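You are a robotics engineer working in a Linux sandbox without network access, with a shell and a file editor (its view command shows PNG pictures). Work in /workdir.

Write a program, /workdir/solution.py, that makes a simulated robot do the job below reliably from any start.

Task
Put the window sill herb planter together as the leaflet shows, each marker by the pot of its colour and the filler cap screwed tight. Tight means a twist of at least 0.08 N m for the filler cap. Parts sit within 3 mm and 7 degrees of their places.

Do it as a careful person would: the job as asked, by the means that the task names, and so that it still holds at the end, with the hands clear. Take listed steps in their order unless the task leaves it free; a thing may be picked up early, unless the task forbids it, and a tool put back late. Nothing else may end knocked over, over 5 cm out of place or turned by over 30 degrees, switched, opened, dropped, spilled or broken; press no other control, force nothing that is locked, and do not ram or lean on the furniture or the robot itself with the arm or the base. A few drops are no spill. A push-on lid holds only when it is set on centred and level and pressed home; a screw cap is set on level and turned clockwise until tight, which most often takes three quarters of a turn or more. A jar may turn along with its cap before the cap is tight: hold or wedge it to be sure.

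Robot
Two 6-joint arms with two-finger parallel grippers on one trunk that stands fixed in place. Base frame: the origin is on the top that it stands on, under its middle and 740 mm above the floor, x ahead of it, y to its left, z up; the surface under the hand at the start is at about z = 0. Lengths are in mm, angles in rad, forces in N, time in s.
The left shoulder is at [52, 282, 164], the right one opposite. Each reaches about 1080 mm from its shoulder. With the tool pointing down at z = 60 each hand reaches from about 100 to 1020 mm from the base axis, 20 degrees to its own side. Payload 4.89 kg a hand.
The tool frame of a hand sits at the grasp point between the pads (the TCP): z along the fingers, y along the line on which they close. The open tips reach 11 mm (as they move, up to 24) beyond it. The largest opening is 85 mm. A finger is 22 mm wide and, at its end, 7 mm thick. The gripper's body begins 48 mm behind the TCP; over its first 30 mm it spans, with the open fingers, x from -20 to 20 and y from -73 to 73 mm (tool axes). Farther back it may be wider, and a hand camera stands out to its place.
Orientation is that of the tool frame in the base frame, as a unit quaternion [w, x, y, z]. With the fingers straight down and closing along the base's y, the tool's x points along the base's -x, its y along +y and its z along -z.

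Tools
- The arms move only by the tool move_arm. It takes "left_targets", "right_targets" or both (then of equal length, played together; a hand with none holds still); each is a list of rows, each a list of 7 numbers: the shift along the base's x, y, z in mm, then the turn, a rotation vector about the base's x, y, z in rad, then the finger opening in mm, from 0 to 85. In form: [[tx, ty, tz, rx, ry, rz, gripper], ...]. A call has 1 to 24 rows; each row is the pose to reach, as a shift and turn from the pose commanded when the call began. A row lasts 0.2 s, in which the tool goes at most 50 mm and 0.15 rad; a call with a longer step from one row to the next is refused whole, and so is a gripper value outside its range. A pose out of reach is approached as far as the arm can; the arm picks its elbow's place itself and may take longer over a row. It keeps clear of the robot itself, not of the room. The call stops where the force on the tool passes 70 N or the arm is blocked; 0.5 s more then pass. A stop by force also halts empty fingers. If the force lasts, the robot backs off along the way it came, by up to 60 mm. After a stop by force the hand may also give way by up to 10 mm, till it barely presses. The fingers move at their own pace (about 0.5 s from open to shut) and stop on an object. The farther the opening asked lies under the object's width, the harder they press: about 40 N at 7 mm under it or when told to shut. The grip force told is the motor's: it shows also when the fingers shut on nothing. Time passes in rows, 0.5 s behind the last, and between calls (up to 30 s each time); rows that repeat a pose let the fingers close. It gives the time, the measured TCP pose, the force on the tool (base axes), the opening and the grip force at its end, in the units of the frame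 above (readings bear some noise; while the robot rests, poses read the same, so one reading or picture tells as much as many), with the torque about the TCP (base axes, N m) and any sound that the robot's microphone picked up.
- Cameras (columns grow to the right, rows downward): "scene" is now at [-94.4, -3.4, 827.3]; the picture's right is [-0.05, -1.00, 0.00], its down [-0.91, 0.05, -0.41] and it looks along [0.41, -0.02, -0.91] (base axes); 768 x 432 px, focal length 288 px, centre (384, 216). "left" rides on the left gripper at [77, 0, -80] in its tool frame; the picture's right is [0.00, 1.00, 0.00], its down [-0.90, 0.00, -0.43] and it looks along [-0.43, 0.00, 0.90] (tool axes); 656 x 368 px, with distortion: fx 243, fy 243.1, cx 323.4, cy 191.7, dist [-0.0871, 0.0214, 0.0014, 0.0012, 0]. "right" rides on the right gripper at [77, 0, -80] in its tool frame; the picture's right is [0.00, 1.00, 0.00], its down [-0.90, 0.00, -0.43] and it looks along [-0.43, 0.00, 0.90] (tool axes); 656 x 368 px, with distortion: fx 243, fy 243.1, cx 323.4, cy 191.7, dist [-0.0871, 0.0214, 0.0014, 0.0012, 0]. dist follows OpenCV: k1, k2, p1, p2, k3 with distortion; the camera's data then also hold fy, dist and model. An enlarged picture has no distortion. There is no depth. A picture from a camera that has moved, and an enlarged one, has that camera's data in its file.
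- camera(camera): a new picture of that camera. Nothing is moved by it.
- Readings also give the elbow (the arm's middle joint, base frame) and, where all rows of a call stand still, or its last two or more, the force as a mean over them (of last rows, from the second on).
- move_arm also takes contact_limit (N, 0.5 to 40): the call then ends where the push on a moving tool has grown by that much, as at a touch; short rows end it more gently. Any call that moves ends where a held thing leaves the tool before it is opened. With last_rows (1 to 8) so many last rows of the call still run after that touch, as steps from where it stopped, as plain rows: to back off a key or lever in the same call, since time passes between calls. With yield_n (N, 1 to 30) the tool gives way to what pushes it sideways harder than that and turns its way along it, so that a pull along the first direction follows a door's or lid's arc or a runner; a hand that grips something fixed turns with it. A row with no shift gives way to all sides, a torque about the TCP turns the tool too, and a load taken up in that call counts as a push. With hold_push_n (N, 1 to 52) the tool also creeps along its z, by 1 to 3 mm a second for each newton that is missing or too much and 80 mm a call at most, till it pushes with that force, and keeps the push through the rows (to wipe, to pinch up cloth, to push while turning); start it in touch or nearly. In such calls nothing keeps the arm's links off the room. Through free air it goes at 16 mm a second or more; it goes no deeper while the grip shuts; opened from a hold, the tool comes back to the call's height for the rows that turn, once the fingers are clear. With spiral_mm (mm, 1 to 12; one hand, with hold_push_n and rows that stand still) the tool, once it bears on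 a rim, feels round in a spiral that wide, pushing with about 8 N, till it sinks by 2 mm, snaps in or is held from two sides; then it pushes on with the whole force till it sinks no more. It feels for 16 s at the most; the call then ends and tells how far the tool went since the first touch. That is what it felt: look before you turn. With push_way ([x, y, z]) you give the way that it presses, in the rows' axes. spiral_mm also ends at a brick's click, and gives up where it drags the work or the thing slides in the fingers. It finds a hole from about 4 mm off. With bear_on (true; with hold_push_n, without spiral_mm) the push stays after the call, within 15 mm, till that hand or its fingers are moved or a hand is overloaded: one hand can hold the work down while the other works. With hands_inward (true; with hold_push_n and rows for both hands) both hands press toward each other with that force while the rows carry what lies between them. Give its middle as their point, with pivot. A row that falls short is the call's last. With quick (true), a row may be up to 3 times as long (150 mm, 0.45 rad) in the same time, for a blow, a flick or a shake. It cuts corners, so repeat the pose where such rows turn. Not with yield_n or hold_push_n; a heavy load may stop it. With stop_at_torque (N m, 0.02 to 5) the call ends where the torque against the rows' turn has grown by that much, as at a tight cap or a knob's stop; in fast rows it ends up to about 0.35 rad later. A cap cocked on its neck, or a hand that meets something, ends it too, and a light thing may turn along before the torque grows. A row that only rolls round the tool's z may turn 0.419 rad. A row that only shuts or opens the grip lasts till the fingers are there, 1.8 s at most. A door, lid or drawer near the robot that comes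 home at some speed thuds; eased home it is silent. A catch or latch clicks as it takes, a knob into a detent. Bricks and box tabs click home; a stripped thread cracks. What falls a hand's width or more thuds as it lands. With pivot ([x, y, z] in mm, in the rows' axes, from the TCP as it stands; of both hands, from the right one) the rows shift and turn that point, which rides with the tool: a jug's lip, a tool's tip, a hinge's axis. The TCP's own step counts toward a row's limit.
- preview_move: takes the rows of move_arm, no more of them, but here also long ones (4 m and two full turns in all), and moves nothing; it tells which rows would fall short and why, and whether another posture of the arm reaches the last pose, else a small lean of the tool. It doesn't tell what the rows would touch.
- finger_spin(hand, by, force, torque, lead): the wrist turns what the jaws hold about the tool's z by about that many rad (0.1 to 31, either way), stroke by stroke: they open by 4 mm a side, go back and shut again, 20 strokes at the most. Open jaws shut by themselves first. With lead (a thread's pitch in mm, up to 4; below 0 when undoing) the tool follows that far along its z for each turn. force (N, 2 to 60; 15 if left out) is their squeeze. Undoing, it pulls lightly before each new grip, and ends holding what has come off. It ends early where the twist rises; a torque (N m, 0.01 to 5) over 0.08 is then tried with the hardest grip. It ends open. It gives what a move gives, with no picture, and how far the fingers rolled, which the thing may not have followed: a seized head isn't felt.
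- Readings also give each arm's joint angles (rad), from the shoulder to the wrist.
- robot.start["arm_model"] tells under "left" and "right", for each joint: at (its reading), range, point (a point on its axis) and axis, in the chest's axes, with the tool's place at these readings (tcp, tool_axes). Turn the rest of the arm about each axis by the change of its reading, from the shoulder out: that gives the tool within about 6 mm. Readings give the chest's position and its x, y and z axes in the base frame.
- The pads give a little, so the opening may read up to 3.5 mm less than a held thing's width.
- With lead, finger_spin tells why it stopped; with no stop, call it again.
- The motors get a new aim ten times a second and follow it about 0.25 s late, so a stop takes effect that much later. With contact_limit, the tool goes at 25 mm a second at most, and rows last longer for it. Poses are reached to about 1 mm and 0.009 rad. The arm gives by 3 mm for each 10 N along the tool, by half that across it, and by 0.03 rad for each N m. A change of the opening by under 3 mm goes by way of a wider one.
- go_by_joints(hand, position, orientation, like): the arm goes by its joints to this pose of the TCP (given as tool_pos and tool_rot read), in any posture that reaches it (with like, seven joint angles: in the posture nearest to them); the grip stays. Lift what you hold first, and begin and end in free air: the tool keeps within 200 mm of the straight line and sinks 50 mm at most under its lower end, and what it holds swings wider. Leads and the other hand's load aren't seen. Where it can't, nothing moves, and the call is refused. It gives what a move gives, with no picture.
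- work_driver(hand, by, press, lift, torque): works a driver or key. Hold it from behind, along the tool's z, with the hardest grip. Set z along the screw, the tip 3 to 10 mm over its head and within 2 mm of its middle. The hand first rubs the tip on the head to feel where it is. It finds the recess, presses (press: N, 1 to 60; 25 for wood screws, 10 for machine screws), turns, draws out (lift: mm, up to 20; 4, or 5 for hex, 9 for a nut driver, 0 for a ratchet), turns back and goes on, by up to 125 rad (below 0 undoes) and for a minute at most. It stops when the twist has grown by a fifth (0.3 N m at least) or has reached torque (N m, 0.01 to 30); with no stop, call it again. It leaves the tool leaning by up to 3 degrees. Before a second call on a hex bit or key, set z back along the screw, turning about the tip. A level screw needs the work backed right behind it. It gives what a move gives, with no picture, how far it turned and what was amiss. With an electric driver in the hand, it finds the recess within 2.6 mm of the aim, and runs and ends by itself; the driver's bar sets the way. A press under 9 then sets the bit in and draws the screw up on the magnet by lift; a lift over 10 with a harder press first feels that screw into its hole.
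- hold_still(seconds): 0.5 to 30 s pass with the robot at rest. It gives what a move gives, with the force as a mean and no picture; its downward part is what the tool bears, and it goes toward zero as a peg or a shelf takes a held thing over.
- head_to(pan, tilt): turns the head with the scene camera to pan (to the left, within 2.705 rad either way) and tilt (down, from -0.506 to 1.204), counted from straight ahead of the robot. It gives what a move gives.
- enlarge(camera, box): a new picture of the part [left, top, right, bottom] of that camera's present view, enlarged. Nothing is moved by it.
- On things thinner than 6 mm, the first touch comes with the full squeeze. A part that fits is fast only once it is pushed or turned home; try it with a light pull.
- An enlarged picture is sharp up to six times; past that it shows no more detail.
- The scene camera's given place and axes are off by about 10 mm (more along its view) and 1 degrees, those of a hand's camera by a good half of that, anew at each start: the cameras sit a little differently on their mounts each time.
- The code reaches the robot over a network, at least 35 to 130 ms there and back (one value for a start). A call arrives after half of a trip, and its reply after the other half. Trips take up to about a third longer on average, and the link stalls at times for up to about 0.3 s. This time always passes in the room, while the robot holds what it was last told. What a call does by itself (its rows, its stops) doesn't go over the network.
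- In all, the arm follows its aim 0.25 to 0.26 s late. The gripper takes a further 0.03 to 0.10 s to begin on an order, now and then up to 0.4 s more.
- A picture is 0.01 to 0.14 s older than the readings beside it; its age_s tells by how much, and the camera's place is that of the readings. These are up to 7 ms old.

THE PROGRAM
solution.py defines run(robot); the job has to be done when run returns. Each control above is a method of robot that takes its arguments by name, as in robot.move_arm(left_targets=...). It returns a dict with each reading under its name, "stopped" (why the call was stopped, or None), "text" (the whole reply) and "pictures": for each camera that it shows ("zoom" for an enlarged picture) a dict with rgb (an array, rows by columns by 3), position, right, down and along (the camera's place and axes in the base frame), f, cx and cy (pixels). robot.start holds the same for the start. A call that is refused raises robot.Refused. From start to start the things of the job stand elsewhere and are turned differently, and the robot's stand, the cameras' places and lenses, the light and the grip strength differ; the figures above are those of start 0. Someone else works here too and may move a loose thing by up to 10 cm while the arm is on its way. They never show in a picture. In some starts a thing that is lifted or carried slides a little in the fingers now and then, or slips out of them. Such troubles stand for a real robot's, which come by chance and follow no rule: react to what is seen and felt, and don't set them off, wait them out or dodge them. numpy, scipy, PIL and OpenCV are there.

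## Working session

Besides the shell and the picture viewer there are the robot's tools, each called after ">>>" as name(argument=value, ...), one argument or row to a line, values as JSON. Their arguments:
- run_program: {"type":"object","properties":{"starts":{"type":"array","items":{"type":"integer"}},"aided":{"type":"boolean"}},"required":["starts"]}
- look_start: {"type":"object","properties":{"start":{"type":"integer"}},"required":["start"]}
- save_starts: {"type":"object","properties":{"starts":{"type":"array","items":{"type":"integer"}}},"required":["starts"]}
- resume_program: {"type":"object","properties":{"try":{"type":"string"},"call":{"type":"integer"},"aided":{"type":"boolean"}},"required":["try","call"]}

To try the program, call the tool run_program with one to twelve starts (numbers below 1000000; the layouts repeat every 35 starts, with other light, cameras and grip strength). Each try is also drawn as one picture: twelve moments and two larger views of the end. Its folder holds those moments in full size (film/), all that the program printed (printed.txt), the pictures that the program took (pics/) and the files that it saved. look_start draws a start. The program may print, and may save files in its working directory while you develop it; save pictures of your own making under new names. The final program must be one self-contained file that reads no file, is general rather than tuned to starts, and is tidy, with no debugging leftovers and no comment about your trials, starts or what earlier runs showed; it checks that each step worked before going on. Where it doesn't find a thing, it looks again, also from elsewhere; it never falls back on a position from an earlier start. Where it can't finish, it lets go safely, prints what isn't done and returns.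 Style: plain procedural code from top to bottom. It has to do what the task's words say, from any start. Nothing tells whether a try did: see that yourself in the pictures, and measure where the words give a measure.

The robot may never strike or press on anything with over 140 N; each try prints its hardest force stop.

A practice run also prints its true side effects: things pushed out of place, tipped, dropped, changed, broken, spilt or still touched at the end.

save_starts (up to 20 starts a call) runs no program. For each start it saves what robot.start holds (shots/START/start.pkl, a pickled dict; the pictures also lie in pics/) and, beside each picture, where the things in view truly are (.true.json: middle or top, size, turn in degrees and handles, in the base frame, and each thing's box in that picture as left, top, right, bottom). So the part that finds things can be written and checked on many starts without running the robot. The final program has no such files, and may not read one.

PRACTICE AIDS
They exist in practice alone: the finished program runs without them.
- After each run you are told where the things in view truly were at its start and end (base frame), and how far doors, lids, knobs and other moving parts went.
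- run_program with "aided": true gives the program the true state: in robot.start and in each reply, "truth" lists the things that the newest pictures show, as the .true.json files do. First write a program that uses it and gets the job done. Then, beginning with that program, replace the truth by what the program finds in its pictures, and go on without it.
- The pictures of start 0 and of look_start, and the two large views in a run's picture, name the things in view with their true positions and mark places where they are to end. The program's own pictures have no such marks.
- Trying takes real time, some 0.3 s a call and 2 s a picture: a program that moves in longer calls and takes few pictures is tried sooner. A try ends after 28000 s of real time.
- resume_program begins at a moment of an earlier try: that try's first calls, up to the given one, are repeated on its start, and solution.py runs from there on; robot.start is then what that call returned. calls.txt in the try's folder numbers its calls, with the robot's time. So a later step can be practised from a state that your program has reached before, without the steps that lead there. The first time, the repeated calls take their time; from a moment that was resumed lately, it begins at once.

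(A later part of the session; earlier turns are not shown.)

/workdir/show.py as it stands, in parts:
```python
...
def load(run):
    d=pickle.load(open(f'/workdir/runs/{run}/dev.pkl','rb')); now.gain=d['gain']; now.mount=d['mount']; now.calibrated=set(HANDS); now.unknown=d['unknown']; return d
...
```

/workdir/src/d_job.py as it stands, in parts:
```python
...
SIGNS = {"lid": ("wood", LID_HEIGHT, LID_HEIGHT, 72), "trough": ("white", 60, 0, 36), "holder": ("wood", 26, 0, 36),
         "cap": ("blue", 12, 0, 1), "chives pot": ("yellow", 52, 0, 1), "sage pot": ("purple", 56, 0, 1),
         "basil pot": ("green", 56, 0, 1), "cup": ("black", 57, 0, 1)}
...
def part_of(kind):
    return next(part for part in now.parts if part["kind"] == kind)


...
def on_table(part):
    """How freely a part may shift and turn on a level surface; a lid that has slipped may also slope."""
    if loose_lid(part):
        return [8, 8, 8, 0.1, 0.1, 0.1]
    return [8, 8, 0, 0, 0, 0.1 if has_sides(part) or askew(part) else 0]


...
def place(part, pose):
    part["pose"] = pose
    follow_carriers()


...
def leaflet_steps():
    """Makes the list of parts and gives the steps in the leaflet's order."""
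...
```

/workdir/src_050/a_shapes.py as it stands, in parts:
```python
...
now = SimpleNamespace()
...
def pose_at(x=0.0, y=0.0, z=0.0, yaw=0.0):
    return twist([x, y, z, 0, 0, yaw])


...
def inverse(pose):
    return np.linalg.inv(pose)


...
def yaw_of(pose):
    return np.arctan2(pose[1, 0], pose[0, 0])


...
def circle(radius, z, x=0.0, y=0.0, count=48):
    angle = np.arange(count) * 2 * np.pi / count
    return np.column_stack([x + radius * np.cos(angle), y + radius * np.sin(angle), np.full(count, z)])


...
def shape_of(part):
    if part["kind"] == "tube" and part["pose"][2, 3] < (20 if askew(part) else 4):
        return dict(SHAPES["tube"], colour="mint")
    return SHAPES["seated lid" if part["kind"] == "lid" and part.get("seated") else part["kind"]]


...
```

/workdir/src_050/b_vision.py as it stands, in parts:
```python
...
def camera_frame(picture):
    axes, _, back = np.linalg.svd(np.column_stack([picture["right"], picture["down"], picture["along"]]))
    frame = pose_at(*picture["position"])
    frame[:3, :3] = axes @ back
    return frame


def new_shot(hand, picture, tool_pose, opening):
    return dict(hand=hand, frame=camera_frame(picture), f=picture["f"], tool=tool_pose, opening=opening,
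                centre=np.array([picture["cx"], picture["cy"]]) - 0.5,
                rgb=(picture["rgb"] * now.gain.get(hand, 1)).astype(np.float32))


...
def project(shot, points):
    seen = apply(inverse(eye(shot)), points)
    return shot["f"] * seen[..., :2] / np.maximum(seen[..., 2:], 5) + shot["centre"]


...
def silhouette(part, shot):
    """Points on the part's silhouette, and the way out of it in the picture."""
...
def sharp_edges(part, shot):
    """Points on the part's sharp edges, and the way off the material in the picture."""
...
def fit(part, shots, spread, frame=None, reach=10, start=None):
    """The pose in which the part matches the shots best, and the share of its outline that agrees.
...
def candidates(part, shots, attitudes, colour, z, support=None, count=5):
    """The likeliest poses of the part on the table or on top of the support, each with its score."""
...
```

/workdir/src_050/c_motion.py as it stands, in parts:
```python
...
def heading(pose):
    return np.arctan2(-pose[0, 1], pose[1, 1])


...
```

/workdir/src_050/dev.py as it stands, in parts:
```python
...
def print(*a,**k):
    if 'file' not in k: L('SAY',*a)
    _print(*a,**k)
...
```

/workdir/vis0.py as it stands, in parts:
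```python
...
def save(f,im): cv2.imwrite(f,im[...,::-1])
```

```bash
cd /workdir && grep -n -E "found|trough|lid" runs/052_start31/dev.txt | head -40 | cut -c1-220; echo; grep -h "found trough" runs/0{47,48,49,50}_*/dev.txt | cut -c1-120; echo; grep -h -E "look . trough" runs/0{47,48,49,50}_*/dev.txt | cut -c1-170
```

```text
1:[0 0s] INSTALL lid
3:[23 48s]  found lid err [ 3.4 -8.6] dfoot -0.0 dyaw -1.4 tilt 0.0/0 true [151.0, 11.0, 13.0]
4:[30 62s]  mount left 0.85 [ 2.6  2.8 -7. ] [-0.3  7.2 -3.4] lid [151.2  11.6] -97.35
5:[37 79s]  mount right 0.88 [-1.2  3.   0.3] [-16.2   1.  -10.1] lid [149.9  11.3] -97.29
6:[37 79s]  found lid err [-1.2  0.7] dfoot -0.0 dyaw -0.3 tilt 0.0/0 true [151.0, 11.0, 13.0]
7:[37 79s]  found trough err [0.2 1.4] dfoot -0.0 dyaw -179.7 tilt 0.0/0 true [325.0, -34.0, 33.0]
8:[37 79s]  found holder err [-1.5  0.2] dfoot -0.0 dyaw 0.2 tilt 0.0/0 true [367.0, -295.0, 14.0]
9:[37 79s]  found cap err [-1.8  0.3] dfoot -0.0 tilt 0.0/0 true [234.0, -302.0, 8.0]
10:[37 79s]  found chives pot err [ 0.7 -0.3] dfoot -0.0 tilt 0.0/0 true [341.0, 243.0, 54.0]
11:[37 79s]  found sage pot err [-1.9 -0.6] dfoot -0.0 tilt 0.0/0 true [331.0, 162.0, 51.0]
12:[37 79s]  found basil pot err [-2.6 -0.7] dfoot -0.0 tilt 0.0/0 true [235.0, 326.0, 51.0]
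13:[37 79s]  found cup err [-2.   0.4] dfoot -0.0 tilt 0.0/0 true [337.0, 336.0, 30.0]
14:[37 79s]  found cup err [-2.7  0.3] dfoot -0.0 tilt 0.0/0 true [190.0, 237.0, 30.0]
15:[37 79s]  found cup err [-3.2  0.7] dfoot -0.0 tilt 0.0/0 true [72.0, 263.0, 30.0]
16:[37 79s]  plan lid [149.8  11.7  13. ] right (8, 10, -3) yaw 90 lean 0
17:[39 100s]   look r lid OK [0.98] moved [-0.  -0.6 -0. ] err [-1.2  0.1] dfoot -0.0 dyaw -0.3 tilt 0.0/0 true [151.0, 11.0, 13.0] # 16
18:[41 102s]   look r lid OK [0.99] moved [ 0.3  0.2 -0. ] err [-0.9  0.3] dfoot -0.0 dyaw -0.2 tilt 0.0/0 true [151.0, 11.0, 13.0] # 17
20:[46 108s]   hold lid [0.87] w 30.4 moved [-1.6  0.1  0.5] err [-0.8 -0. ] dfoot 0.0 dyaw -0.1 tilt 0.1/0 true [150.0, 12.0, 43.0] # 18
22:[49 114s]   hold lid [0.84] w 30.4 moved [-0.3  0.2 -1.1] err [-0.8 -0.3] dfoot 0.1 dyaw 0.4 tilt 0.2/0 true [352.0, -29.0, 196.0] # 19
23:[50 114s]   look r trough OK [0.94] moved [-2.1 -1.1 -0. ] err [-1.8  0.3] dfoot -0.0 dyaw -179.6 tilt 0.0/0 true [325.0, -34.0, 33.0] # 20
27:[57 125s]   look r lid OK [0.94] moved [ 0.5 -0.4 -0.3] err [-1.  -0.2] dfoot -0.4 dyaw 0.3 tilt 0.1/0 true [325.0, -34.0, 72.0] # 21
35:[67 139s]   look r lid OK [0.84] moved [-0.1  0.4  0. ] err [-1.1  0.3] dfoot -0.0 dyaw 0.3 tilt 0.0/0 true [325.0, -34.0, 72.0] # 25
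39:[75 150s]   look r lid OK [0.97] moved [ 0.1 -0.6 -0. ] err [-1.  -0.3] dfoot -0.0 dyaw 0.4 tilt 0.0/0 true [325.0, -34.0, 72.0] # 26
42:[79 158s]   look l lid OK [0.82] moved [2.  0.4 0. ] err [1.  0.1] dfoot -0.0 dyaw 0.5 tilt 0.0/0 true [325.0, -34.0, 72.0] # 28
45:[84 166s]   look r lid OK [0.91] moved [-1.7 -0.6 -0. ] err [-0.7 -0.5] dfoot -0.0 dyaw 0.4 tilt 0.0/0 true [325.0, -34.0, 71.0] # 29
49:[94 242s]   look r lid OK [0.97] moved [-0.1 -0.2 -0. ] err [-0.8  0.3] dfoot -0.0 dyaw 0.4 tilt 0.0/0 true [325.0, -35.0, 72.0] # 30
58:[107 258s]   look r lid OK [0.87] moved [0.3 0.  0. ] err [-0.5  0.3] dfoot -0.0 dyaw 0.4 tilt 0.0/0 true [325.0, -35.0, 72.0] # 35
62:[114 271s]   look r lid OK [0.94] moved [-0.2 -0.2 -0. ] err [-0.6  0.1] dfoot -0.0 dyaw 0.4 tilt 0.0/0 true [325.0, -35.0, 72.0] # 36
71:[127 286s]   look r lid OK [0.97] moved [-0.2  0.1 -0. ] err [-0.8  0.2] dfoot -0.0 dyaw 0.4 tilt 0.0/0 true [325.0, -35.0, 72.0] # 41
75:[135 301s]   look r lid OK [0.97] moved [0.2 0.  0. ] err [-0.6  0.2] dfoot -0.0 dyaw 0.4 tilt 0.0/0 true [325.0, -35.0, 72.0] # 42
84:[148 323s]   look l lid OK [0.75] moved [1.3 0.6 0. ] err [0.7 0.8] dfoot -0.0 dyaw 0.3 tilt 0.0/0 true [325.0, -35.0, 72.0] # 47
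89:[157 337s]   look l lid OK [0.94] moved [ 0.2 -0.4  0. ] err [0.9 0.5] dfoot -0.0 dyaw 0.3 tilt 0.0/0 true [325.0, -35.0, 72.0] # 48
98:[170 357s]   look l lid OK [0.84] moved [-0.1  0.   0. ] err [0.8 0.5] dfoot -0.0 dyaw 0.3 tilt 0.0/0 true [325.0, -35.0, 72.0] # 53
103:[178 370s]   look l lid OK [0.91] moved [-0.1  0.3  0. ] err [ 0.8 -0.1] dfoot -0.0 dyaw 0.4 tilt 0.0/0 true [325.0, -34.0, 72.0] # 54
112:[192 393s]   look l lid OK [0.92] moved [-0.1 -0.3  0. ] err [ 0.7 -0.4] dfoot -0.0 dyaw 0.3 tilt 0.0/0 true [325.0, -34.0, 72.0] # 59
117:[200 409s]   look l lid OK [0.87] moved [ 0.3 -0.   0. ] err [ 1.  -0.4] dfoot -0.0 dyaw 0.3 tilt 0.0/0 true [325.0, -34.0, 72.0] # 60
126:[212 428s]   look l lid OK [0.98] moved [-0.8  0.2  0. ] err [ 0.3 -0.2] dfoot -0.0 dyaw 0.3 tilt 0.0/0 true [325.0, -34.0, 72.0] # 65
131:[221 443s]   look l lid OK [0.88] moved [ 0.7 -0.4  0. ] err [ 0.9 -0.6] dfoot -0.0 dyaw 0.3 tilt 0.0/0 true [325.0, -34.0, 72.0] # 66
140:[233 462s]   look l lid OK [0.98] moved [-0.5 -0.1  0. ] err [ 0.5 -0.7] dfoot -0.0 dyaw 0.3 tilt 0.0/0 true [325.0, -34.0, 72.0] # 71
145:[241 476s]   look l lid OK [0.88] moved [0.4 0.4 0. ] err [ 0.9 -0.3] dfoot -0.0 dyaw 0.3 tilt 0.0/0 true [325.0, -34.0, 72.0] # 72

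[37 70s]  found trough err [-1.2  1. ] dfoot -0.0 dyaw 179.7 tilt 0.0/0 true [386.0, -66.0, 33.0]
[57 122s]  found trough err [-1.1  0.8] dfoot -0.0 dyaw 179.6 tilt 0.0/0 true [386.0, -66.0, 33.0]
[37 70s]  found trough err [0.6 1.5] dfoot -0.0 dyaw -179.9 tilt 0.0/0 true [383.0, 36.0, 33.0]
[37 70s]  found trough err [-0.5 -0.8] dfoot -0.0 dyaw 179.7 tilt 0.0/0 true [397.0, -15.0, 33.0]
[62 138s]  found trough err [-0.3 -0.8] dfoot -0.0 dyaw 179.7 tilt 0.0/0 true [397.0, -15.0, 33.0]
[37 73s]  found trough err [-2.6 -1. ] dfoot -0.0 dyaw 179.9 tilt 0.0/0 true [386.0, -23.0, 33.0]
[37 68s]  found trough err [-1.3 -0.9] dfoot -0.0 dyaw -179.8 tilt 0.0/0 true [387.0, -38.0, 33.0]
[37 70s]  found trough err [0.5 0.7] dfoot -0.0 dyaw -179.8 tilt 0.0/0 true [337.0, -22.0, 33.0]
[37 73s]  found trough err [-0.1 -1.3] dfoot -0.0 dyaw 179.4 tilt 0.0/0 true [395.0, -20.0, 33.0]
[37 71s]  found trough err [-2.  -0.4] dfoot -0.0 dyaw 179.9 tilt 0.0/0 true [391.0, 35.0, 33.0]
[103 193s]  found trough err [ 0.4 -0.9] dfoot -0.0 dyaw 180.0 tilt 0.0/0 true [403.0, -9.0, 33.0]
[37 72s]  found trough err [-0.7  1.1] dfoot -0.0 dyaw 179.6 tilt 0.0/0 true [423.0, -14.0, 33.0]
[37 71s]  found trough err [-0.3 -1. ] dfoot -0.0 dyaw 179.8 tilt 0.0/0 true [404.0, 47.0, 33.0]
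[37 73s]  found trough err [-1.  -0.9] dfoot -0.0 dyaw -179.6 tilt 0.0/0 true [392.0, 67.0, 33.0]
[37 71s]  found trough err [-1.1  0.6] dfoot -0.0 dyaw 179.6 tilt 0.0/0 true [388.0, -13.0, 33.0]
[37 68s]  found trough err [-0.9 -0.2] dfoot -0.0 dyaw -179.9 tilt 0.0/0 true [386.0, -23.0, 33.0]
[37 78s]  found trough err [-0.3 -1.5] dfoot -0.0 dyaw 179.5 tilt 0.0/0 true [395.0, -20.0, 33.0]
[37 76s]  found trough err [-0.9  0.5] dfoot -0.0 dyaw -179.8 tilt 0.0/0 true [403.0, -9.0, 33.0]
[37 75s]  found trough err [ 0.8 -0.1] dfoot -0.0 dyaw 0.1 tilt 0.0/0 true [385.0, -34.0, 33.0]
[37 78s]  found trough err [-1.1  0.7] dfoot -0.0 dyaw 179.6 tilt 0.0/0 true [386.0, -66.0, 33.0]
[37 76s]  found trough err [-0.6 -0.1] dfoot -0.0 dyaw 179.7 tilt 0.0/0 true [384.0, 15.0, 33.0]
[59 142s]  found trough err [-0.8 -0.3] dfoot -0.0 dyaw 179.7 tilt 0.0/0 true [384.0, 15.0, 33.0]
[37 75s]  found trough err [1.9 0.5] dfoot -0.0 dyaw -178.8 tilt 0.0/0 true [328.0, 1.0, 33.0]
[37 76s]  found trough err [1.1 0.7] dfoot -0.0 dyaw -179.6 tilt 0.0/0 true [437.0, -39.0, 33.0]
[37 75s]  found trough err [-0.1  0.6] dfoot -0.0 dyaw -179.9 tilt 0.0/0 true [401.0, -26.0, 33.0]
[37 76s]  found trough err [ 0.1 -0.5] dfoot -0.0 dyaw -0.2 tilt 0.0/0 true [249.0, -97.0, 33.0]
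[37 78s]  found trough err [ 0.6 -1.2] dfoot -0.0 dyaw -179.9 tilt 0.0/0 true [383.0, 36.0, 33.0]
[37 74s]  found trough err [-1.9 -4.8] dfoot -0.0 dyaw -179.6 tilt 0.0/0 true [386.0, -77.0, 33.0]
[37 74s]  found trough err [ 0.6 -0.5] dfoot -0.0 dyaw -179.5 tilt 0.0/0 true [409.0, -68.0, 33.0]
[38 76s]  found trough err [-1.2 -1.4] dfoot -0.0 dyaw 180.0 tilt 0.0/0 true [415.0, -37.0, 33.0]
[37 72s]  found trough err [-1.9 -0.2] dfoot -0.0 dyaw -179.7 tilt 0.0/0 true [418.0, -35.0, 33.0]
[37 75s]  found trough err [ 0.5 -0. ] dfoot -0.0 dyaw -179.9 tilt 0.0/0 true [407.0, -34.0, 33.0]
[37 78s]  found trough err [-0.5 -1.3] dfoot -0.0 dyaw 179.8 tilt 0.0/0 true [407.0, -35.0, 33.0]
[37 77s]  found trough err [ 0.3 -0.6] dfoot -0.0 dyaw 179.9 tilt 0.0/0 true [357.0, 3.0, 33.0]
[37 78s]  found trough err [ 0.  -0.6] dfoot -0.0 dyaw 179.8 tilt 0.0/0 true [397.0, -15.0, 33.0]
[37 77s]  found trough err [-0.6  0.9] dfoot -0.0 dyaw -179.9 tilt 0.0/0 true [413.0, -37.0, 33.0]
[37 75s]  found trough err [ 0.7 -1.1] dfoot -0.0 dyaw 179.7 tilt 0.0/0 true [418.0, -23.0, 33.0]

[73 165s]   look r trough OK [1.0] moved [ 0.1 -0.4 -0. ] err [-1.   0.4] dfoot -0.0 dyaw 179.7 tilt 0.0/0 true [386.0, -66.0, 33.0] # 28
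[54 117s]   look l trough OK [1.0] moved [-0.5 -1.8 -0. ] err [ 0.2 -0.4] dfoot -0.0 dyaw -180.0 tilt 0.0/0 true [383.0, 36.0, 33.0] # 20
[74 177s]   look l trough OK [1.0] moved [-0.3  1.3 -0. ] err [-0.6  0.5] dfoot -0.0 dyaw 179.7 tilt 0.0/0 true [397.0, -15.0, 33.0] # 29
[49 108s]   look r trough OK [1.0] moved [ 0.5  0.1 -0. ] err [-2.1 -0.9] dfoot -0.0 dyaw 180.0 tilt 0.0/0 true [386.0, -23.0, 33.0] # 20
[56 106s]   look r trough OK [1.0] moved [ 0.8  0.1 -0. ] err [-0.5 -0.9] dfoot -0.0 dyaw -179.8 tilt 0.0/0 true [387.0, -38.0, 33.0] # 20
[50 104s]   look r trough OK [0.96] moved [-0.6 -0.5 -0. ] err [-0.1  0.2] dfoot -0.0 dyaw -179.8 tilt 0.0/0 true [337.0, -22.0, 33.0] # 20
[50 109s]   look r trough OK [1.0] moved [ 0.2  0.2 -0. ] err [ 0.1 -1.1] dfoot -0.0 dyaw 179.9 tilt 0.0/0 true [395.0, -20.0, 33.0] # 20
[54 119s]   look l trough OK [1.0] moved [ 0.8  0.7 -0. ] err [-1.2  0.3] dfoot -0.0 dyaw -180.0 tilt 0.0/0 true [391.0, 35.0, 33.0] # 20
[120 244s]   look r trough OK [1.0] moved [-0.8  1.8  0. ] err [-0.4  1. ] dfoot -0.0 dyaw -180.0 tilt 0.0/0 true [403.0, -9.0, 33.0] # 50
[52 114s]   look r trough OK [1.0] moved [-0.4 -0.4 -0. ] err [-1.1  0.7] dfoot -0.0 dyaw 179.6 tilt 0.0/0 true [423.0, -14.0, 33.0] # 20
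[53 112s]   look l trough OK [0.99] moved [-0.7  1.3 -0. ] err [-1.   0.3] dfoot -0.0 dyaw -180.0 tilt 0.0/0 true [404.0, 47.0, 33.0] # 20
[54 119s]   look l trough OK [1.0] moved [0.5 1.7 0. ] err [-0.5  0.8] dfoot -0.0 dyaw -179.4 tilt 0.0/0 true [392.0, 67.0, 33.0] # 20
[51 105s]   look r trough OK [1.0] moved [ 0.3 -0.5 -0. ] err [-0.8  0.1] dfoot -0.0 dyaw 179.7 tilt 0.0/0 true [388.0, -13.0, 33.0] # 20
[51 102s]   look r trough OK [1.0] moved [ 0.7  0.7 -0. ] err [-0.2  0.5] dfoot -0.0 dyaw -180.0 tilt 0.0/0 true [386.0, -23.0, 33.0] # 20
[49 114s]   look r trough OK [0.96] moved [-0.4  0.7 -0. ] err [-0.6 -0.7] dfoot -0.0 dyaw 179.5 tilt 0.0/0 true [395.0, -20.0, 33.0] # 20
[51 114s]   look r trough OK [0.81] moved [-0.1 -0.  -0. ] err [-1.   0.5] dfoot -0.0 dyaw -179.8 tilt 0.0/0 true [403.0, -9.0, 33.0] # 20
[50 112s]   look r trough OK [1.0] moved [-0.5  0.3 -0. ] err [0.3 0.2] dfoot -0.0 dyaw 0.1 tilt 0.0/0 true [385.0, -34.0, 33.0] # 20
[53 119s]   look r trough OK [1.0] moved [ 0.5  0.1 -0. ] err [-0.6  0.8] dfoot -0.0 dyaw 179.5 tilt 0.0/0 true [386.0, -66.0, 33.0] # 20
[73 177s]   look l trough OK [1.0] moved [-0.8  0.9 -0. ] err [-1.6  0.6] dfoot -0.0 dyaw 179.8 tilt 0.0/0 true [384.0, 15.0, 33.0] # 28
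[51 113s]   look r trough OK [0.67] moved [-2.4  0.2 -0. ] err [-0.5  0.7] dfoot -0.0 dyaw 180.0 tilt 0.0/0 true [328.0, 1.0, 33.0] # 20
[50 113s]   look r trough OK [1.0] moved [-0.7  0.  -0. ] err [0.5 0.7] dfoot -0.0 dyaw -179.7 tilt 0.0/0 true [437.0, -39.0, 33.0] # 20
[53 114s]   look r trough OK [1.0] moved [-0.1  0.1 -0. ] err [-0.2  0.7] dfoot -0.0 dyaw -180.0 tilt 0.0/0 true [401.0, -26.0, 33.0] # 20
[55 129s]   look l trough OK [0.99] moved [-1.2 -1.4 -0. ] err [-1.1 -1.9] dfoot -0.0 dyaw -0.1 tilt 0.0/0 true [249.0, -97.0, 33.0] # 20
[55 128s]   look l trough OK [1.0] moved [-1.6  0.4 -0. ] err [-1.  -0.7] dfoot -0.0 dyaw -179.9 tilt 0.0/0 true [383.0, 36.0, 33.0] # 20
[52 117s]   look r trough OK [1.0] moved [ 0.8  4.1 -0. ] err [-1.1 -0.7] dfoot -0.0 dyaw -179.7 tilt 0.0/0 true [386.0, -77.0, 33.0] # 20
[50 111s]   look r trough OK [1.0] moved [-0.8 -0.2 -0. ] err [-0.2 -0.7] dfoot -0.0 dyaw -179.5 tilt 0.0/0 true [409.0, -68.0, 33.0] # 20
[54 117s]   look r trough OK [1.0] moved [-0.2  0.6 -0. ] err [-1.4 -0.8] dfoot -0.0 dyaw 180.0 tilt 0.0/0 true [415.0, -37.0, 33.0] # 20
[50 105s]   look r trough OK [1.0] moved [ 0.9  0.6 -0. ] err [-1.   0.4] dfoot -0.0 dyaw -179.7 tilt 0.0/0 true [418.0, -35.0, 33.0] # 20
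[52 122s]   look r trough OK [1.0] moved [-0.5  0.  -0. ] err [ 0. -0.] dfoot -0.0 dyaw -180.0 tilt 0.0/0 true [407.0, -34.0, 33.0] # 20
[50 115s]   look r trough OK [1.0] moved [ 0.1  0.5 -0. ] err [-0.4 -0.8] dfoot -0.0 dyaw 179.8 tilt 0.0/0 true [407.0, -35.0, 33.0] # 20
[51 115s]   look r trough OK [1.0] moved [ 0.3 -0.1 -0. ] err [ 0.5 -0.7] dfoot -0.0 dyaw 179.8 tilt 0.0/0 true [357.0, 3.0, 33.0] # 20
[50 115s]   look r trough OK [1.0] moved [ 0.2  0.1 -0. ] err [ 0.2 -0.5] dfoot -0.0 dyaw 179.7 tilt 0.0/0 true [397.0, -15.0, 33.0] # 20
[51 115s]   look r trough OK [1.0] moved [-0.1 -0.3 -0. ] err [-0.6  0.6] dfoot -0.0 dyaw -179.9 tilt 0.0/0 true [413.0, -37.0, 33.0] # 20
[50 112s]   look r trough OK [1.0] moved [-0.6  0.7 -0. ] err [ 0.1 -0.4] dfoot -0.0 dyaw 179.7 tilt 0.0/0 true [418.0, -23.0, 33.0] # 20
```

```bash
cd /workdir && sed -n 1,200p src/a_shapes.py
```

```text
"""Puts the window sill herb planter together in the order of its leaflet.

Lengths are in mm, angles in rad, and poses are 4 x 4 matrices in the base frame.
Every part is a dict with its kind and its pose as last seen by a hand camera.
"""
import time
from types import SimpleNamespace

import cv2
import numpy as np
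from scipy.spatial.transform import Rotation

HANDS = ("left", "right")
HERBS = ("basil", "sage", "chives")
YAWS = np.arange(24) * np.pi / 12
now = SimpleNamespace()


class Trouble(Exception):
    """A step did not work."""


# ---------------------------------------------------------------- poses

def pose_at(x=0.0, y=0.0, z=0.0, yaw=0.0):
    return twist([x, y, z, 0, 0, yaw])


def twist(step):
    """The pose that a shift and a rotation vector describe."""
    pose = np.eye(4)
    pose[:3, :3] = Rotation.from_rotvec(step[3:]).as_matrix()
    pose[:3, 3] = step[:3]
    return pose


def inverse(pose):
    return np.linalg.inv(pose)


def apply(pose, points):
    return np.asarray(points, float) @ pose[:3, :3].T + pose[:3, 3]


def shifted(pose, x=0.0, y=0.0, z=0.0):
    return pose_at(x, y, z) @ pose


def turn_between(first, second):
    return Rotation.from_matrix(second[:3, :3] @ first[:3, :3].T).as_rotvec()


def distance(first, second):
    return np.linalg.norm(first[:3, 3] - second[:3, 3])


def yaw_of(pose):
    return np.arctan2(pose[1, 0], pose[0, 0])


def tilt_of(pose):
    return np.arccos(np.clip(pose[2, 2], -1, 1))


def wrap(angle):
    return (angle + np.pi) % (2 * np.pi) - np.pi


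def ramp(value, low, high):
    return np.clip((value - low) / (high - low), 0, 1)


# ---------------------------------------------------------------- shapes

def spaced(low, high, gap):
    return np.linspace(low, high, int(np.ceil((high - low) / gap)) + 1)


def circle(radius, z, x=0.0, y=0.0, count=48):
    angle = np.arange(count) * 2 * np.pi / count
    return np.column_stack([x + radius * np.cos(angle), y + radius * np.sin(angle), np.full(count, z)])


def cone(foot_radius, top_radius, foot, top, x=0.0, y=0.0):
    """Points on the skin of an upright, cut-off cone."""
    return np.vstack([circle(np.interp(z, (foot, top), (foot_radius, top_radius)), z, x, y)
                      for z in spaced(foot, top, 10)])


def block(length, width, foot, top):
    """Points on the sides and the top of a box."""
    grid = np.meshgrid(spaced(-length / 2, length / 2, 8), spaced(-width / 2, width / 2, 8), spaced(foot, top, 10))
    x, y, z = (axis.ravel() for axis in grid)
    return np.column_stack([x, y, z])[(abs(x) == length / 2) | (abs(y) == width / 2) | (z == top)]


def round_hole(radius, z, x=0.0, y=0.0, count=32):
    """Points on the edge of a hole, each with the way that leads off the material."""
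    points = circle(radius, z, x, y, count)
    return np.hstack([points, ([x, y, z] - points) / radius])


def round_top(radius, z):
    return round_hole(radius, z) * [1, 1, 1, -1, -1, 1]


def square_edge(length, width, z, x=0.0, y=0.0, outward=1, gap=7, share=0.92):
    """Points on the edge of a rectangle, each with the way that leads off the material."""
    rows = []
    for side in (-1, 1):
        rows += [[x + u, y + side * width / 2, z, 0, side * outward, 0]
                 for u in spaced(-length / 2, length / 2, gap) * share]
        rows += [[x + side * length / 2, y + v, z, side * outward, 0, 0]
                 for v in spaced(-width / 2, width / 2, gap / 2) * share]
    return np.array(rows)


# Places on the lid, from the middle of its top, and on the holder, from the middle of its foot.
HERB_X = {"basil": -106, "sage": -30, "chives": 46}
POT_Y, SLOT_Y, GAUGE, NECK = 10, -34, (113, 26), (113, -18)
TROUGH_TOP, LID_HEIGHT, LID_TOP = 66, 13, 72
MARKER_SOCKETS = {"chives": (-55, -30, 10), "basil": (0, -30, 10), "sage": (55, -30, 10)}
TUBE_SOCKET, STICK_SOCKET = (-35, 30, 8), (35, 30, 8)

LID_PLATE, LID_NECK = block(300, 100, -6, 0), cone(11.4, 11.4, 0, 12, *NECK)
LID_EDGES = np.vstack([square_edge(300, 100, 0), round_hole(8.4, 0, *GAUGE, count=20)]
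                      + [round_hole(23.4, 0, x, POT_Y) for x in HERB_X.values()]
                      + [square_edge(12.8, 4.4, 0, x, SLOT_Y, -1, gap=4, share=0.6) for x in HERB_X.values()])

# body: convex pieces whose silhouette has the colour; extra: pieces that only take room;
# edges: sharp edges and the measure that falls across them.
SHAPES = {
    "trough": dict(colour="white", body=[], extra=[block(300, 100, 0, TROUGH_TOP)],
                   edges=(square_edge(300, 100, TROUGH_TOP, share=0.8), "bright")),
    "lid": dict(colour="wood", body=[], extra=[LID_PLATE, block(291, 91, -LID_HEIGHT, -6), LID_NECK],
                edges=(LID_EDGES, "bright")),
    "seated lid": dict(colour="tan", body=[LID_PLATE], extra=[LID_NECK], edges=(LID_EDGES, "bright")),
    "holder": dict(colour="wood", body=[block(170, 110, 0, 28)], extra=[]),
    "cap": dict(colour="bluish", body=[cone(15.9, 15.9, 0, 16)], extra=[], edges=(round_top(15.8, 16), "glossy")),
    "tube": dict(colour="pale", body=[np.vstack([circle(6.6, 0), cone(7.7, 7.7, 4, 53)]), cone(10.4, 10.4, 53, 81)],
                 extra=[], edges=(np.vstack([round_hole(4.6, 81), round_top(10.2, 81)]), "glossy")),
    "stick": dict(colour="red", body=[cone(3.9, 3.9, 0, 77), np.vstack([circle(4, 77), cone(6.2, 6.2, 80, 95)])],
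                  extra=[]),
    "cup": dict(colour="dark", body=[cone(18, 23, 0, 44), cone(26, 26, 44, 59)], extra=[],
                edges=(round_hole(20.5, 59, count=64), "lit")),
}
for herb, colour, height in zip(HERBS, ("green", "purple", "yellowish"), (102, 102, 114)):
    SHAPES[herb + " pot"] = dict(colour=colour, body=[cone(15, 20, 0, 50), cone(23, 23, 50, 64)],
                                 extra=[cone(14, 18, 66, height)], edges=(round_hole(20.2, 63.5, count=48), "lit"))
    SHAPES[herb + " marker"] = dict(colour=colour, body=[block(12, 4, 0, 18), block(34, 4, 18, 40)], extra=[])


def askew(part):
    return tilt_of(part["pose"]) > 0.12


def shape_of(part):
    if part["kind"] == "tube" and part["pose"][2, 3] < (20 if askew(part) else 4):
        return dict(SHAPES["tube"], colour="mint")
    return SHAPES["seated lid" if part["kind"] == "lid" and part.get("seated") else part["kind"]]


def lying_pose(kind):
    """The part at rest on its side, with its middle over the origin."""
    rests = []
    for slope in np.linspace(0, 0.2, 11):
        pose = twist([0, 0, 0, np.pi / 2 - slope, 0, 0])
        points = apply(pose, np.vstack(SHAPES[kind]["body"]))
        (x, y, z), floor = points.mean(axis=0), points[:, 2].min()
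        rests.append((z - floor, shifted(pose, -x, -y, -floor)))
    return min(rests, key=lambda rest: rest[0])[1]


def pieces(part):
    shape = shape_of(part)
    return [apply(part["pose"], piece) for piece in shape["body"] + shape["extra"]]


def skin(part):
    return np.vstack(pieces(part))


def middle_of(part):
    return apply(part["pose"], np.vstack(SHAPES[part["kind"]]["body"]).mean(axis=0))


def own_skin(part):
    return skin(dict(part, pose=np.eye(4)))


def fingertip(opening):
    """How far the fingertips reach beyond the TCP."""
    return np.sqrt(57.5 ** 2 - (opening / 2 - 5.5) ** 2) - 33


def hand_boxes(opening):
    """The gripper, its camera and the wrist as boxes in the tool frame: rows of lowest and highest corner."""
    tip, inner = fingertip(opening), opening / 2
    finger = np.array([[[-11, inner, tip - 8], [11, inner + 7.5, tip]],
                       [[-11, inner, tip - 30], [11, inner + 15, tip - 8]],
```

```bash
cd /workdir && cat src/c_motion.py | sed -n 1,140p; ls t*.py | tail -5; cat runs/051_start31/pics/000_right.json
```

```text
# ---------------------------------------------------------------- moving

POINTING_DOWN = np.diag([-1.0, 1.0, -1.0, 1.0])
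SIDE = {"left": 1, "right": -1}
OTHER = {"left": "right", "right": "left"}
ARM_BASE = {hand: np.array([60.0, 420.0 * side]) for hand, side in SIDE.items()}
MAST = np.array([10.0, 0.0])
WRIST, WRIST_OFFSET = (0, 0, -242), 134
SHOULDER_HEIGHT, SHOULDER_RADIUS, SHOULDER_LENGTH = 164, 80, 200


def note(reply):
    """Keeps a reply's readings and lets carried parts follow their carriers."""
    now.readings.update(reply)
    follow_carriers()
    return reply


def follow_carriers():
    for part in now.parts:
        carrier = part["carrier"]
        if carrier is not None:
            base = tool(carrier) if in_hand(part) else carrier["pose"]
            part["pose"] = None if base is None else base @ part["offset"]


def attach(part, carrier, offset=None):
    part.update(carrier=carrier, offset=offset)
    follow_carriers()


def held_by(hand):
    return next((part for part in now.parts if part["carrier"] == hand), None)


def in_hand(part):
    return isinstance(part["carrier"], str)


def tool(hand):
    pose = pose_at(*now.readings[hand + "_tool_pos"])
    pose[:3, :3] = Rotation.from_quat(np.roll(now.readings[hand + "_tool_rot"], -1)).as_matrix()
    return pose


def opening_of(hand):
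    return now.readings[hand + "_width"]


def hand_pose(point, yaw, lean=0.0):
    """The tool pointing down; at yaw 0 its camera is on the robot's side, and a lean moves the wrist away from it."""
    return pose_at(*point, yaw) @ twist([0, 0, 0, 0, lean, 0]) @ POINTING_DOWN


def heading(pose):
    return np.arctan2(-pose[0, 1], pose[1, 1])


def wrist_spot(hand, pose):
    return apply(pose, WRIST)[:2] - ARM_BASE[hand]


def middle_yaw(hand, pose):
    """The yaw at which the last joint stands in the middle of its range."""
    x, y = wrist_spot(hand, pose)
    return np.arctan2(y, x) + SIDE[hand] * np.arcsin(WRIST_OFFSET / max(np.hypot(x, y), 200))


def wrist_turn(hand, pose):
    return wrap(heading(pose) - middle_yaw(hand, pose))


def swing(hand, pose):
    """How far the arm is turned outward about its base."""
    return SIDE[hand] * middle_yaw(hand, pose)


def swing_limit(hand):
    """The swing at which the shoulder, which sweeps low round the arm's base, comes close to a tall part."""
    limits = [np.pi]
    for part in now.parts:
        if part["pose"] is not None and not in_hand(part):
            x, y, z = ((skin(part) - [*ARM_BASE[hand], SHOULDER_HEIGHT]) * [1, SIDE[hand], 1]).T
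            swept = (abs(z) < SHOULDER_RADIUS) & (np.hypot(x, y) < SHOULDER_LENGTH)
            room = np.sqrt(SHOULDER_RADIUS ** 2 - z[swept] ** 2) + 10
            limits += list(np.arctan2(x, -y)[swept] - np.arcsin(np.minimum(room / np.hypot(x, y)[swept], 1)))
    return max(min(limits), now.first_swing[hand], swing(hand, now.aim[hand]))


def held_back(hand, pose):
    """The pose, swung inward about the arm's base as far as the shoulder needs."""
    base, excess = pose_at(*ARM_BASE[hand]), max(swing(hand, pose) - swing_limit(hand), 0)
    return base @ pose_at(yaw=-SIDE[hand] * excess) @ inverse(base) @ pose


def between(hand, first, last, stride=45.0):
    """Poses from the first to the last, turning the way that the wrist has room for."""
    yaws = [middle_yaw(hand, pose) + wrist_turn(hand, pose) for pose in (first, last)]
    leans = [turn_between(POINTING_DOWN, pose_at(yaw=-yaw) @ pose) for yaw, pose in zip(yaws, (first, last))]
    ends = np.array([[*pose[:3, 3], yaw, *lean] for pose, yaw, lean in zip((first, last), yaws, leans)])
    turn = abs(yaws[1] - yaws[0]) + np.linalg.norm(leans[1] - leans[0])
    count = max(1, int(np.ceil(max(distance(first, last) / stride, turn / 0.14))))
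    return [pose_at(*row[:4]) @ twist([0, 0, 0, *row[4:]]) @ POINTING_DOWN for row in np.linspace(*ends, count + 1)[1:]]


def rows_for(hand, poses):
    rows, turn = [], np.zeros(3)
    for pose in poses:
        short = turn_between(now.aim[hand], pose)
        long = short * (1 - 2 * np.pi / max(np.linalg.norm(short), 1e-9))
        turn = short if np.linalg.norm(short - turn) < np.linalg.norm(long - turn) + 1e-6 or not short.any() else long
        rows.append([float(value) for value in (*(pose[:3, 3] - now.aim[hand][:3, 3]), *turn, now.grip[hand])])
    return rows


def in_reach(hand, poses):
    keys = [poses[int(round(index))] for index in np.linspace(0, len(poses) - 1, min(len(poses), 24))]
    return "every row is in reach" in now.robot.preview_move(**{hand + "_targets": rows_for(hand, keys)})["text"]


def follow(hand, poses, **options):
    """Moves through the poses; tells whether it was stopped on the way."""
    for first in range(0, len(poses), 21):
        stretch = poses[first:first + 21]
        reply = note(now.robot.move_arm(**{hand + "_targets": rows_for(hand, stretch)}, **options))
        off = distance(tool(hand), stretch[-1]) + 150 * np.linalg.norm(turn_between(tool(hand), stretch[-1]))
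        now.aim[hand] = tool(hand) if reply["stopped"] or off > 7 or "hold_push_n" in options else stretch[-1]
        check_hold(hand)
        if reply["stopped"]:
            return True
        if off > 15 and "hold_push_n" not in options:
            raise Trouble(f"the {hand} hand fell short of its way")
    return False


def check_hold(hand):
    part = held_by(hand)
    if part is not None and opening_of(hand) < 2.5:
t_hold5.py
t_hold6.py
t_q.py
t_unk.py
t_x.py
{"position": [435.7, -281.6, 352.4], "right": [0.0013, 1.0, -0.0008], "down": [0.9033, -0.0008, 0.429], "along": [0.429, -0.0012, -0.9033], "f": 243.0, "cx": 323.4, "cy": 191.7, "fy": 243.1, "dist": [-0.0871, 0.0214, 0.0014, 0.0012, 0], "model": "radial", "age_s": 0.088}
```

```bash
cd /workdir && sed -n 140,400p src/c_motion.py; cat t_q.py | head -40
```

```text
    if part is not None and opening_of(hand) < 2.5:
        attach(part, None)
        part["pose"] = None
        raise Trouble(f"the {part['kind']} left the fingers")


def move(hand, poses):
    if follow(hand, poses):
        raise Trouble(f"the {hand} hand was stopped: {now.readings['stopped']}")


def set_grip(hand, opening):
    now.grip[hand] = opening
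    follow(hand, [now.aim[hand]] * 2)


def rise(hand, height):
    move(hand, between(hand, now.aim[hand], shifted(now.aim[hand], z=height)))


def feel_down(hand, depth, force, stride=4.0):
    """Lowers the hand by the depth or until it touches; tells whether it touched."""
    poses = between(hand, now.aim[hand], shifted(now.aim[hand], z=-depth), stride)
    return follow(hand, poses, contact_limit=force)


def settle(hand, goal, point=(0, 0, 0), within=0.6):
    """Moves to the goal, then corrects until a point of the tool frame is where the goal puts it."""
    move(hand, between(hand, now.aim[hand], goal, stride=25))
    correct(hand, goal, point, within)


def correct(hand, goal, point=(0, 0, 0), within=0.6):
    for _ in range(3):
        miss = apply(goal, point) - apply(tool(hand), point)
        if abs(miss[:2]).max() < within and abs(miss[2]) < 2 * within:
            return
        move(hand, [shifted(now.aim[hand], *miss)])


def skyline(skipped):
    """The height of everything on the table, widened by a safety margin."""
    height = now.unknown.copy()
    for part in now.parts:
        if part["pose"] is not None and part is not skipped and not in_hand(part):
            points = skin(part)
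            np.maximum.at(height, room_cells(points), points[:, 2])
    return cv2.dilate(height, cv2.getStructuringElement(cv2.MORPH_ELLIPSE, (7, 7)))


def room_cells(points):
    return tuple(np.clip(np.rint((points[..., k] - axis[0]) / 10).astype(int), 0, len(axis) - 1)
                 for k, axis in enumerate((ROOM_X, ROOM_Y)))


def route(hand, goal, stops=()):
    """Poses up from where the hand is, over everything on the way, past the stops and down to the goal."""
    start, load = now.aim[hand], held_by(hand)
    bulk = [box_corners(box) for box in hand_boxes(opening_of(hand) if load else now.grip[hand])]
    bulk = np.vstack(bulk + ([apply(load["offset"], own_skin(load)[::3])] if load else []))
    stops = [shifted(stop, z=-stop[2, 3]) for stop in (start, *stops, goal)]
    across = [pose for first, last in zip(stops, stops[1:]) for pose in between(hand, first, last)]
    swept = np.array([apply(pose, bulk) for pose in stops[:1] + across])
    level = max((np.maximum(skyline(load)[room_cells(swept)], 115) + 20 - swept[..., 2]).max(), goal[2, 3])
    up = between(hand, start, shifted(stops[0], z=level)) if start[2, 3] < level - 1 else []
    heights = np.linspace(max(start[2, 3], level), level, len(across) + 1)[1:]
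    corners = [start] + up + [shifted(pose, z=z) for pose, z in zip(across, heights)] + [goal]
    return [pose for first, last in zip(corners, corners[1:]) for pose in between(hand, first, last, stride=48)]


def intrusion(hand, poses, part):
    """How deeply the held part cuts into the room that the mast and the arms' shoulders need."""
    load, depth = apply(part["offset"], own_skin(part)[::3]), 0.0
    for pose in poses:
        pans = {hand: middle_yaw(hand, pose), OTHER[hand]: middle_yaw(OTHER[hand], now.aim[OTHER[hand]])}
        posts = [MAST] + [ARM_BASE[arm] + out * SIDE[arm] * np.array([np.sin(pan), -np.cos(pan)])
                          for arm, pan in pans.items() for out in (0, 70, 140)]
        depth += max(90 - np.linalg.norm(apply(pose, load)[:, None, :2] - posts, axis=2).min(), 0)
    return depth


def leans_out(pose):
    """Tells whether the wrist leans away from the robot into room that was not seen to be free."""
    wrist = apply(pose, WRIST)
    return wrist[0] > max(pose[0, 3] + 30, 450) and skyline(None)[room_cells(wrist)] >= ROOM_Z[-1]


def open_route(hand, goal):
    """A route to the goal that the arm can follow, or None; a long load is turned where it has room."""
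    if leans_out(goal):
        return None
    detour = [hand_pose([350, 130 * SIDE[hand], 0], heading(goal))]
    turn_in_the_middle = [hand_pose([330, 0, 0], heading(pose)) for pose in (now.aim[hand], goal)]
    routes = (route(hand, goal, stops) for stops in ([], detour, turn_in_the_middle))
    load = held_by(hand)
    if load is not None and load["kind"] == "lid":
        routes = sorted(routes, key=lambda poses: intrusion(hand, poses, load))
    limit = swing_limit(hand) + 0.02
    return next((poses for poses in routes
                 if all(swing(hand, pose) < limit for pose in poses) and in_reach(hand, poses)), None)


def travel(hand, goal):
    make_room_for(hand)
    poses = open_route(hand, goal)
    if poses is None:
        raise Trouble(f"the {hand} arm finds no way")
    now.busy.add(hand)
    move(hand, poses)


def make_room_for(hand):
    for other in now.busy - {hand}:
        park(other)


def park(hand):
    """Moves the hand out of the other's way: outward or, where its shoulder has no room for that, upward."""
    rest = held_back(hand, hand_pose([350, 470 * SIDE[hand], 340], 0))
    raised = shifted(rest, z=np.interp(abs(rest[1, 3]), (330, 470), (300, 0)))
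    move(hand, (open_route(hand, rest) or route(hand, rest)) + between(hand, rest, raised))
    now.busy.discard(hand)


def obstacles_near(point, skipped):
    """Clouds of points on the things round a point, each with how much a touch would matter."""
    solid = now.unknown[..., None] >= ROOM_Z
    inner = cv2.erode(solid.astype(np.uint8), np.ones((3, 3), np.uint8)) & np.roll(solid, -1, axis=2)
    unknown = np.argwhere(solid & (inner == 0)) * 10.0 + [ROOM_X[0], ROOM_Y[0], 10]
    clouds = [(skin(part), 1.0) for part in now.parts if part["pose"] is not None and part is not skipped]
    clouds.append((unknown, 0.3))
    clouds = [(cloud[np.linalg.norm(cloud[:, :2] - point[:2], axis=1) < 230], weight) for cloud, weight in clouds]
    return [(cloud.astype(np.float32), weight) for cloud, weight in clouds if len(cloud)]


def crowding(pose, opening, obstacles):
    """A cost that grows as the hand in this pose comes close to things, or its body to the table."""
    boxes = hand_boxes(opening)
    middles, halves = boxes.mean(axis=1), (boxes[:, 1] - boxes[:, 0]) / 2
    cost = 6 * max(8 - (apply(pose, middles[8:])[:, 2] - halves[8:] @ abs(pose[2, :3])).min(), 0)
    for cloud, weight in obstacles:
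        points = apply(inverse(pose), cloud)
        points = points[(abs(points[:, 0]) < 115) & (abs(points[:, 1]) < 95) & (points[:, 2] < 45)]
        if len(points):
            gaps = abs(points[:, None] - middles) - halves
            gap = (np.linalg.norm(np.maximum(gaps, 0), axis=2) + np.minimum(gaps.max(axis=2), 0)).min()
            cost += weight * (max(16 - gap, 0) ** 2 / 25 + 6 * max(3 - gap, 0))
    return cost


def strain(hand, pose):
    """A cost that grows as the pose comes close to the limits of the arm."""
    reach = np.linalg.norm(wrist_spot(hand, pose))
    turn = abs(wrist_turn(hand, pose))
    across = max(-SIDE[hand] * apply(pose, WRIST)[1] - 100, 0)
    return (turn ** 2 / 3 + 300 * max(turn - 2.7, 0)
            + max(275 - reach, 0) ** 2 / 100 + max(reach - 500, 0) / 20 + across / 4)


def shoot(hand, points=None):
    """A picture from the hand's camera, enlarged on the points if there are any.

    A picture is older than the readings beside it, so the arm first gets time to come to rest."""
    time.sleep(0.3)
    low, high = (0, 0), VIEW_SIZE
    if points is not None:
        lens = now.lens[hand]
        seen = apply(inverse(tool(hand) @ lens["place"] @ now.mount[hand]), points)
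        flat = (seen[:, :2] / np.maximum(seen[:, 2:], 20)).clip(-1.5, 1.5)
        spread = (flat ** 2).sum(axis=1, keepdims=True)
        bent = flat * (1 + lens["dist"][0] * spread + lens["dist"][1] * spread ** 2)
        pixels = bent * lens["f"] + [lens["cx"], lens["cy"]]
        low = (pixels.min(axis=0) - 10).clip(0, VIEW_SIZE - SMALLEST_VIEW)
        high = np.maximum(pixels.max(axis=0) + 10, low + SMALLEST_VIEW).clip(0, VIEW_SIZE)
    reply = note(now.robot.enlarge(camera=hand, box=[int(value) for value in (*low, *high)]))
    return new_shot(hand, reply["pictures"]["zoom"], tool(hand), opening_of(hand))


def surroundings(part, margin):
    """The corners of a box round the part."""
    points = skin(part)
    return box_corners(np.array([points.min(axis=0) - [margin, margin, 0], points.max(axis=0) + [margin, margin, 0]]))
import re,glob,collections,numpy as np
Q=collections.defaultdict(list)
for p in sorted(glob.glob('runs/0[234]*/dev.txt')):
    run=p.split('/')[1]
    if run[:3]<'022': continue
    for l in open(p):
        m=re.search(r'look [lr] (.*?) (OK|FAIL) \[(.*?)\] moved \[(.*?)\](?: err \[(.*?)\])?',l)
        if not m: continue
        q=max(map(float,m[3].split(','))); e=np.linalg.norm(np.array(m[5].split(),float)) if m[5] else -1
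        mv=np.linalg.norm(np.array(m[4].split(),float)[:2])
        Q[m[1]].append((q,e,mv,run,l.split('#')[-1].strip(),m[2]))
for k,v in Q.items():
    good=[x for x in v if 0<=x[1]<4]; bad=[x for x in v if x[1]>=4 and x[0]>=.45]
    print(k,len(v),'good pct',np.percentile([x[0] for x in good],[0,1,5,50]).round(2),'lowest',[(x[0],x[3],x[4]) for x in sorted(good)[:4]])
    print('    accepted but wrong',[(x[0],round(x[1]),round(x[2]),x[3],x[4],x[5]) for x in bad])
print()
v=[x for x in Q['lid'] if x[1]<4 and 0.45<=x[0]<0.8]
print(len(v)); 
for x in sorted(v)[:70]: print(x[0],round(x[1],1),round(x[2],1),x[3],x[4],end=' | ')
print()
v=[(round(x[0]-x[2]/60,2),k,x[0],round(x[1],1),round(x[2],1),x[3],x[4]) for k in Q for x in Q[k] if x[0]>=0.45]
for x in sorted(v)[:22]: print(x)
```

```bash
cd /workdir && cat > offl.py <<'E'
import importlib.util, pickle, json, glob, os, numpy as np, cv2, sys
from PIL import Image
def load_src():
    src=''.join(open(f'src/{n}.py').read() for n in('a_shapes','b_vision','c_motion','d_job'))
    ns={'__name__':'s'}; exec(compile(src,'s','exec'),ns); return type('M',(),{}) , ns
_,S=load_src()
globals().update({k:v for k,v in S.items() if not k.startswith('__')})
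np.set_printoptions(suppress=True,precision=2,linewidth=200)
def setup(devrun):
    D=pickle.load(open(f'runs/{devrun}/dev.pkl','rb'))
    now.parts=[]; now.gain=D['gain']; now.mount=D['mount']; now.calibrated={'left','right'}; now.found_empty=[]; now.unknown=D['unknown']
    leaflet_steps(); return D
def devshot(D,i):
    p=D['pics'][i]; rgb=cv2.imdecode(p['png'],1)
    return dict(p,rgb=(rgb*now.gain[p['hand']]).astype(np.float32))
def rawshot(D,run,n,hand,opening):
    f=f'runs/{run}/pics/{n:03d}_zoom'; j=json.load(open(f+'.json')); j['rgb']=np.array(Image.open(f+'.png').convert('RGB'))
    p=next(p for p in D['pics'] if p['hand']==hand); pl=inverse(p['tool'])@p['frame']
    return new_shot(hand,j,camera_frame(j)@inverse(pl),opening)
def draw(shot,parts,scale=1):
    im=np.clip(shot['rgb'],0,255).astype(np.uint8).copy()
    for part,col in parts:
        sh=shape_of(part)
        pts=[sharp_edges(part,shot)[0]] if 'edges' in sh else []
        if sh['body']: pts.append(silhouette(part,shot)[0])
        for u,v in project(shot,np.vstack(pts)):
            cv2.circle(im,(int(round(u)),int(round(v))),1,col,-1)
    return im
E
cat > t_tr.py <<'E'
from offl import *
D=setup('052_start31'); run='051_start31'
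print(sorted(os.listdir(f'runs/{run}/pics'))[:60:2])
first=[rawshot(D,run,n,h,0) for n,h in ((16,'right'),(20,'right'),(23,'right'),(30,'left'),(34,'left'),(38,'left'))]
second=[rawshot(D,run,n,'left',0) for n in (88,91,95)]
for s in first+second: print(s['tool'][:3,3],heading(s['tool']))
lid=part_of('lid'); tr=part_of('trough')
true=pose_at(325,-34,0,np.radians(-83))
place(lid,pose_at(151,11,13,np.radians(-97)))
ims=[]
for shots in (first,second):
    place(tr,None)
    colour,z,origin,turns=SIGNS['trough']
    att=[pose_at(z=origin,yaw=step*np.pi/36) for step in range(turns)]
    c=candidates(tr,shots,att,colour,z)
    print('cand',[(round(float(s),2),p[:2,3],round(np.degrees(yaw_of(p)))) for s,p in c])
    place(tr,c[0][1])
    for s in shots:
        p,q=fit(tr,[s],on_table(tr),reach=14); print('   view',(inverse(true)@p)[:2,3],round(q,2),'true q',round(fit(dict(tr,self=tr,pose=true),[s],on_table(tr),reach=2.5)[1],2))
        ims.append(draw(s,[(dict(tr,pose=p),(255,0,0)),(dict(tr,pose=c[0][1]),(0,255,0))]))
    place(lid,None)
ims=[cv2.resize(i,(640,360)) for i in ims]
Image.fromarray(np.vstack([np.hstack(ims[k:k+3]) for k in (0,3,6)])).save('v/m.png')
E
python3 t_tr.py
```

```text
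['000_left.json', '000_right.json', '000_scene.json', '002_zoom.json', '005_zoom.json', '007_zoom.json', '010_zoom.json', '016_zoom.json', '020_zoom.json', '023_zoom.json', '030_zoom.json', '034_zoom.json', '038_zoom.json', '043_zoom.json', '045_zoom.json', '048_zoom.json', '054_zoom.json', '057_zoom.json', '059_zoom.json', '065_zoom.json', '068_zoom.json', '073_zoom.json', '080_zoom.json', '082_zoom.json', '088_zoom.json', '091_zoom.json', '095_zoom.json', '102_zoom.json', '103_zoom.json', '115_zoom.json']
[ 399.88 -300.46  379.31] 1.5717224287561764
[330.16 -60.16 380.52] 1.5720008467562079
[329.46 -59.61 380.08] 2.8994458109226526
[400.1  330.33 380.09] -1.5728273869085632
[330.22 250.   379.83] 0.0017570208657953599
[330.71 130.73 380.63] -2.399486084925691
[399.38 329.64 379.67] -1.5719083128364542
[330.66 249.1  379.89] -0.004060930188062221
[330.04 130.84 379.85] -2.404734389745223
cand [(0.72, array([324., -33.]), 95), (0.6, array([318.,  12.]), 95), (0.56, array([330., -78.]), 95), (0.47, array([315.,  57.]), 95), (0.47, array([ 339., -123.]), 100)]
   view [-0.38 -1.39] 0.91 true q 0.91
   view [-1.05 -1.78] 0.99 true q 0.99
   view [-1.83 -0.2 ] 0.95 true q 0.77
   view [-0.32 -1.19] 0.45 true q 0.45
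   view [-1.03  0.3 ] 1.0 true q 1.0
   view [-1.94  2.76] 0.14 true q 0.57
cand [(0.63, array([324., -18.]), 95), (0.55, array([330., -63.]), 95), (0.54, array([318.,  27.]), 95), (0.48, array([222., 549.]), 105), (0.44, array([ 333., -108.]), 95)]
   view [0.91 0.57] 0.35 true q 0.38
   view [-18.56   0.34] 0.74 true q 0.99
   view [-2.55  2.64] 0.14 true q 0.6
```

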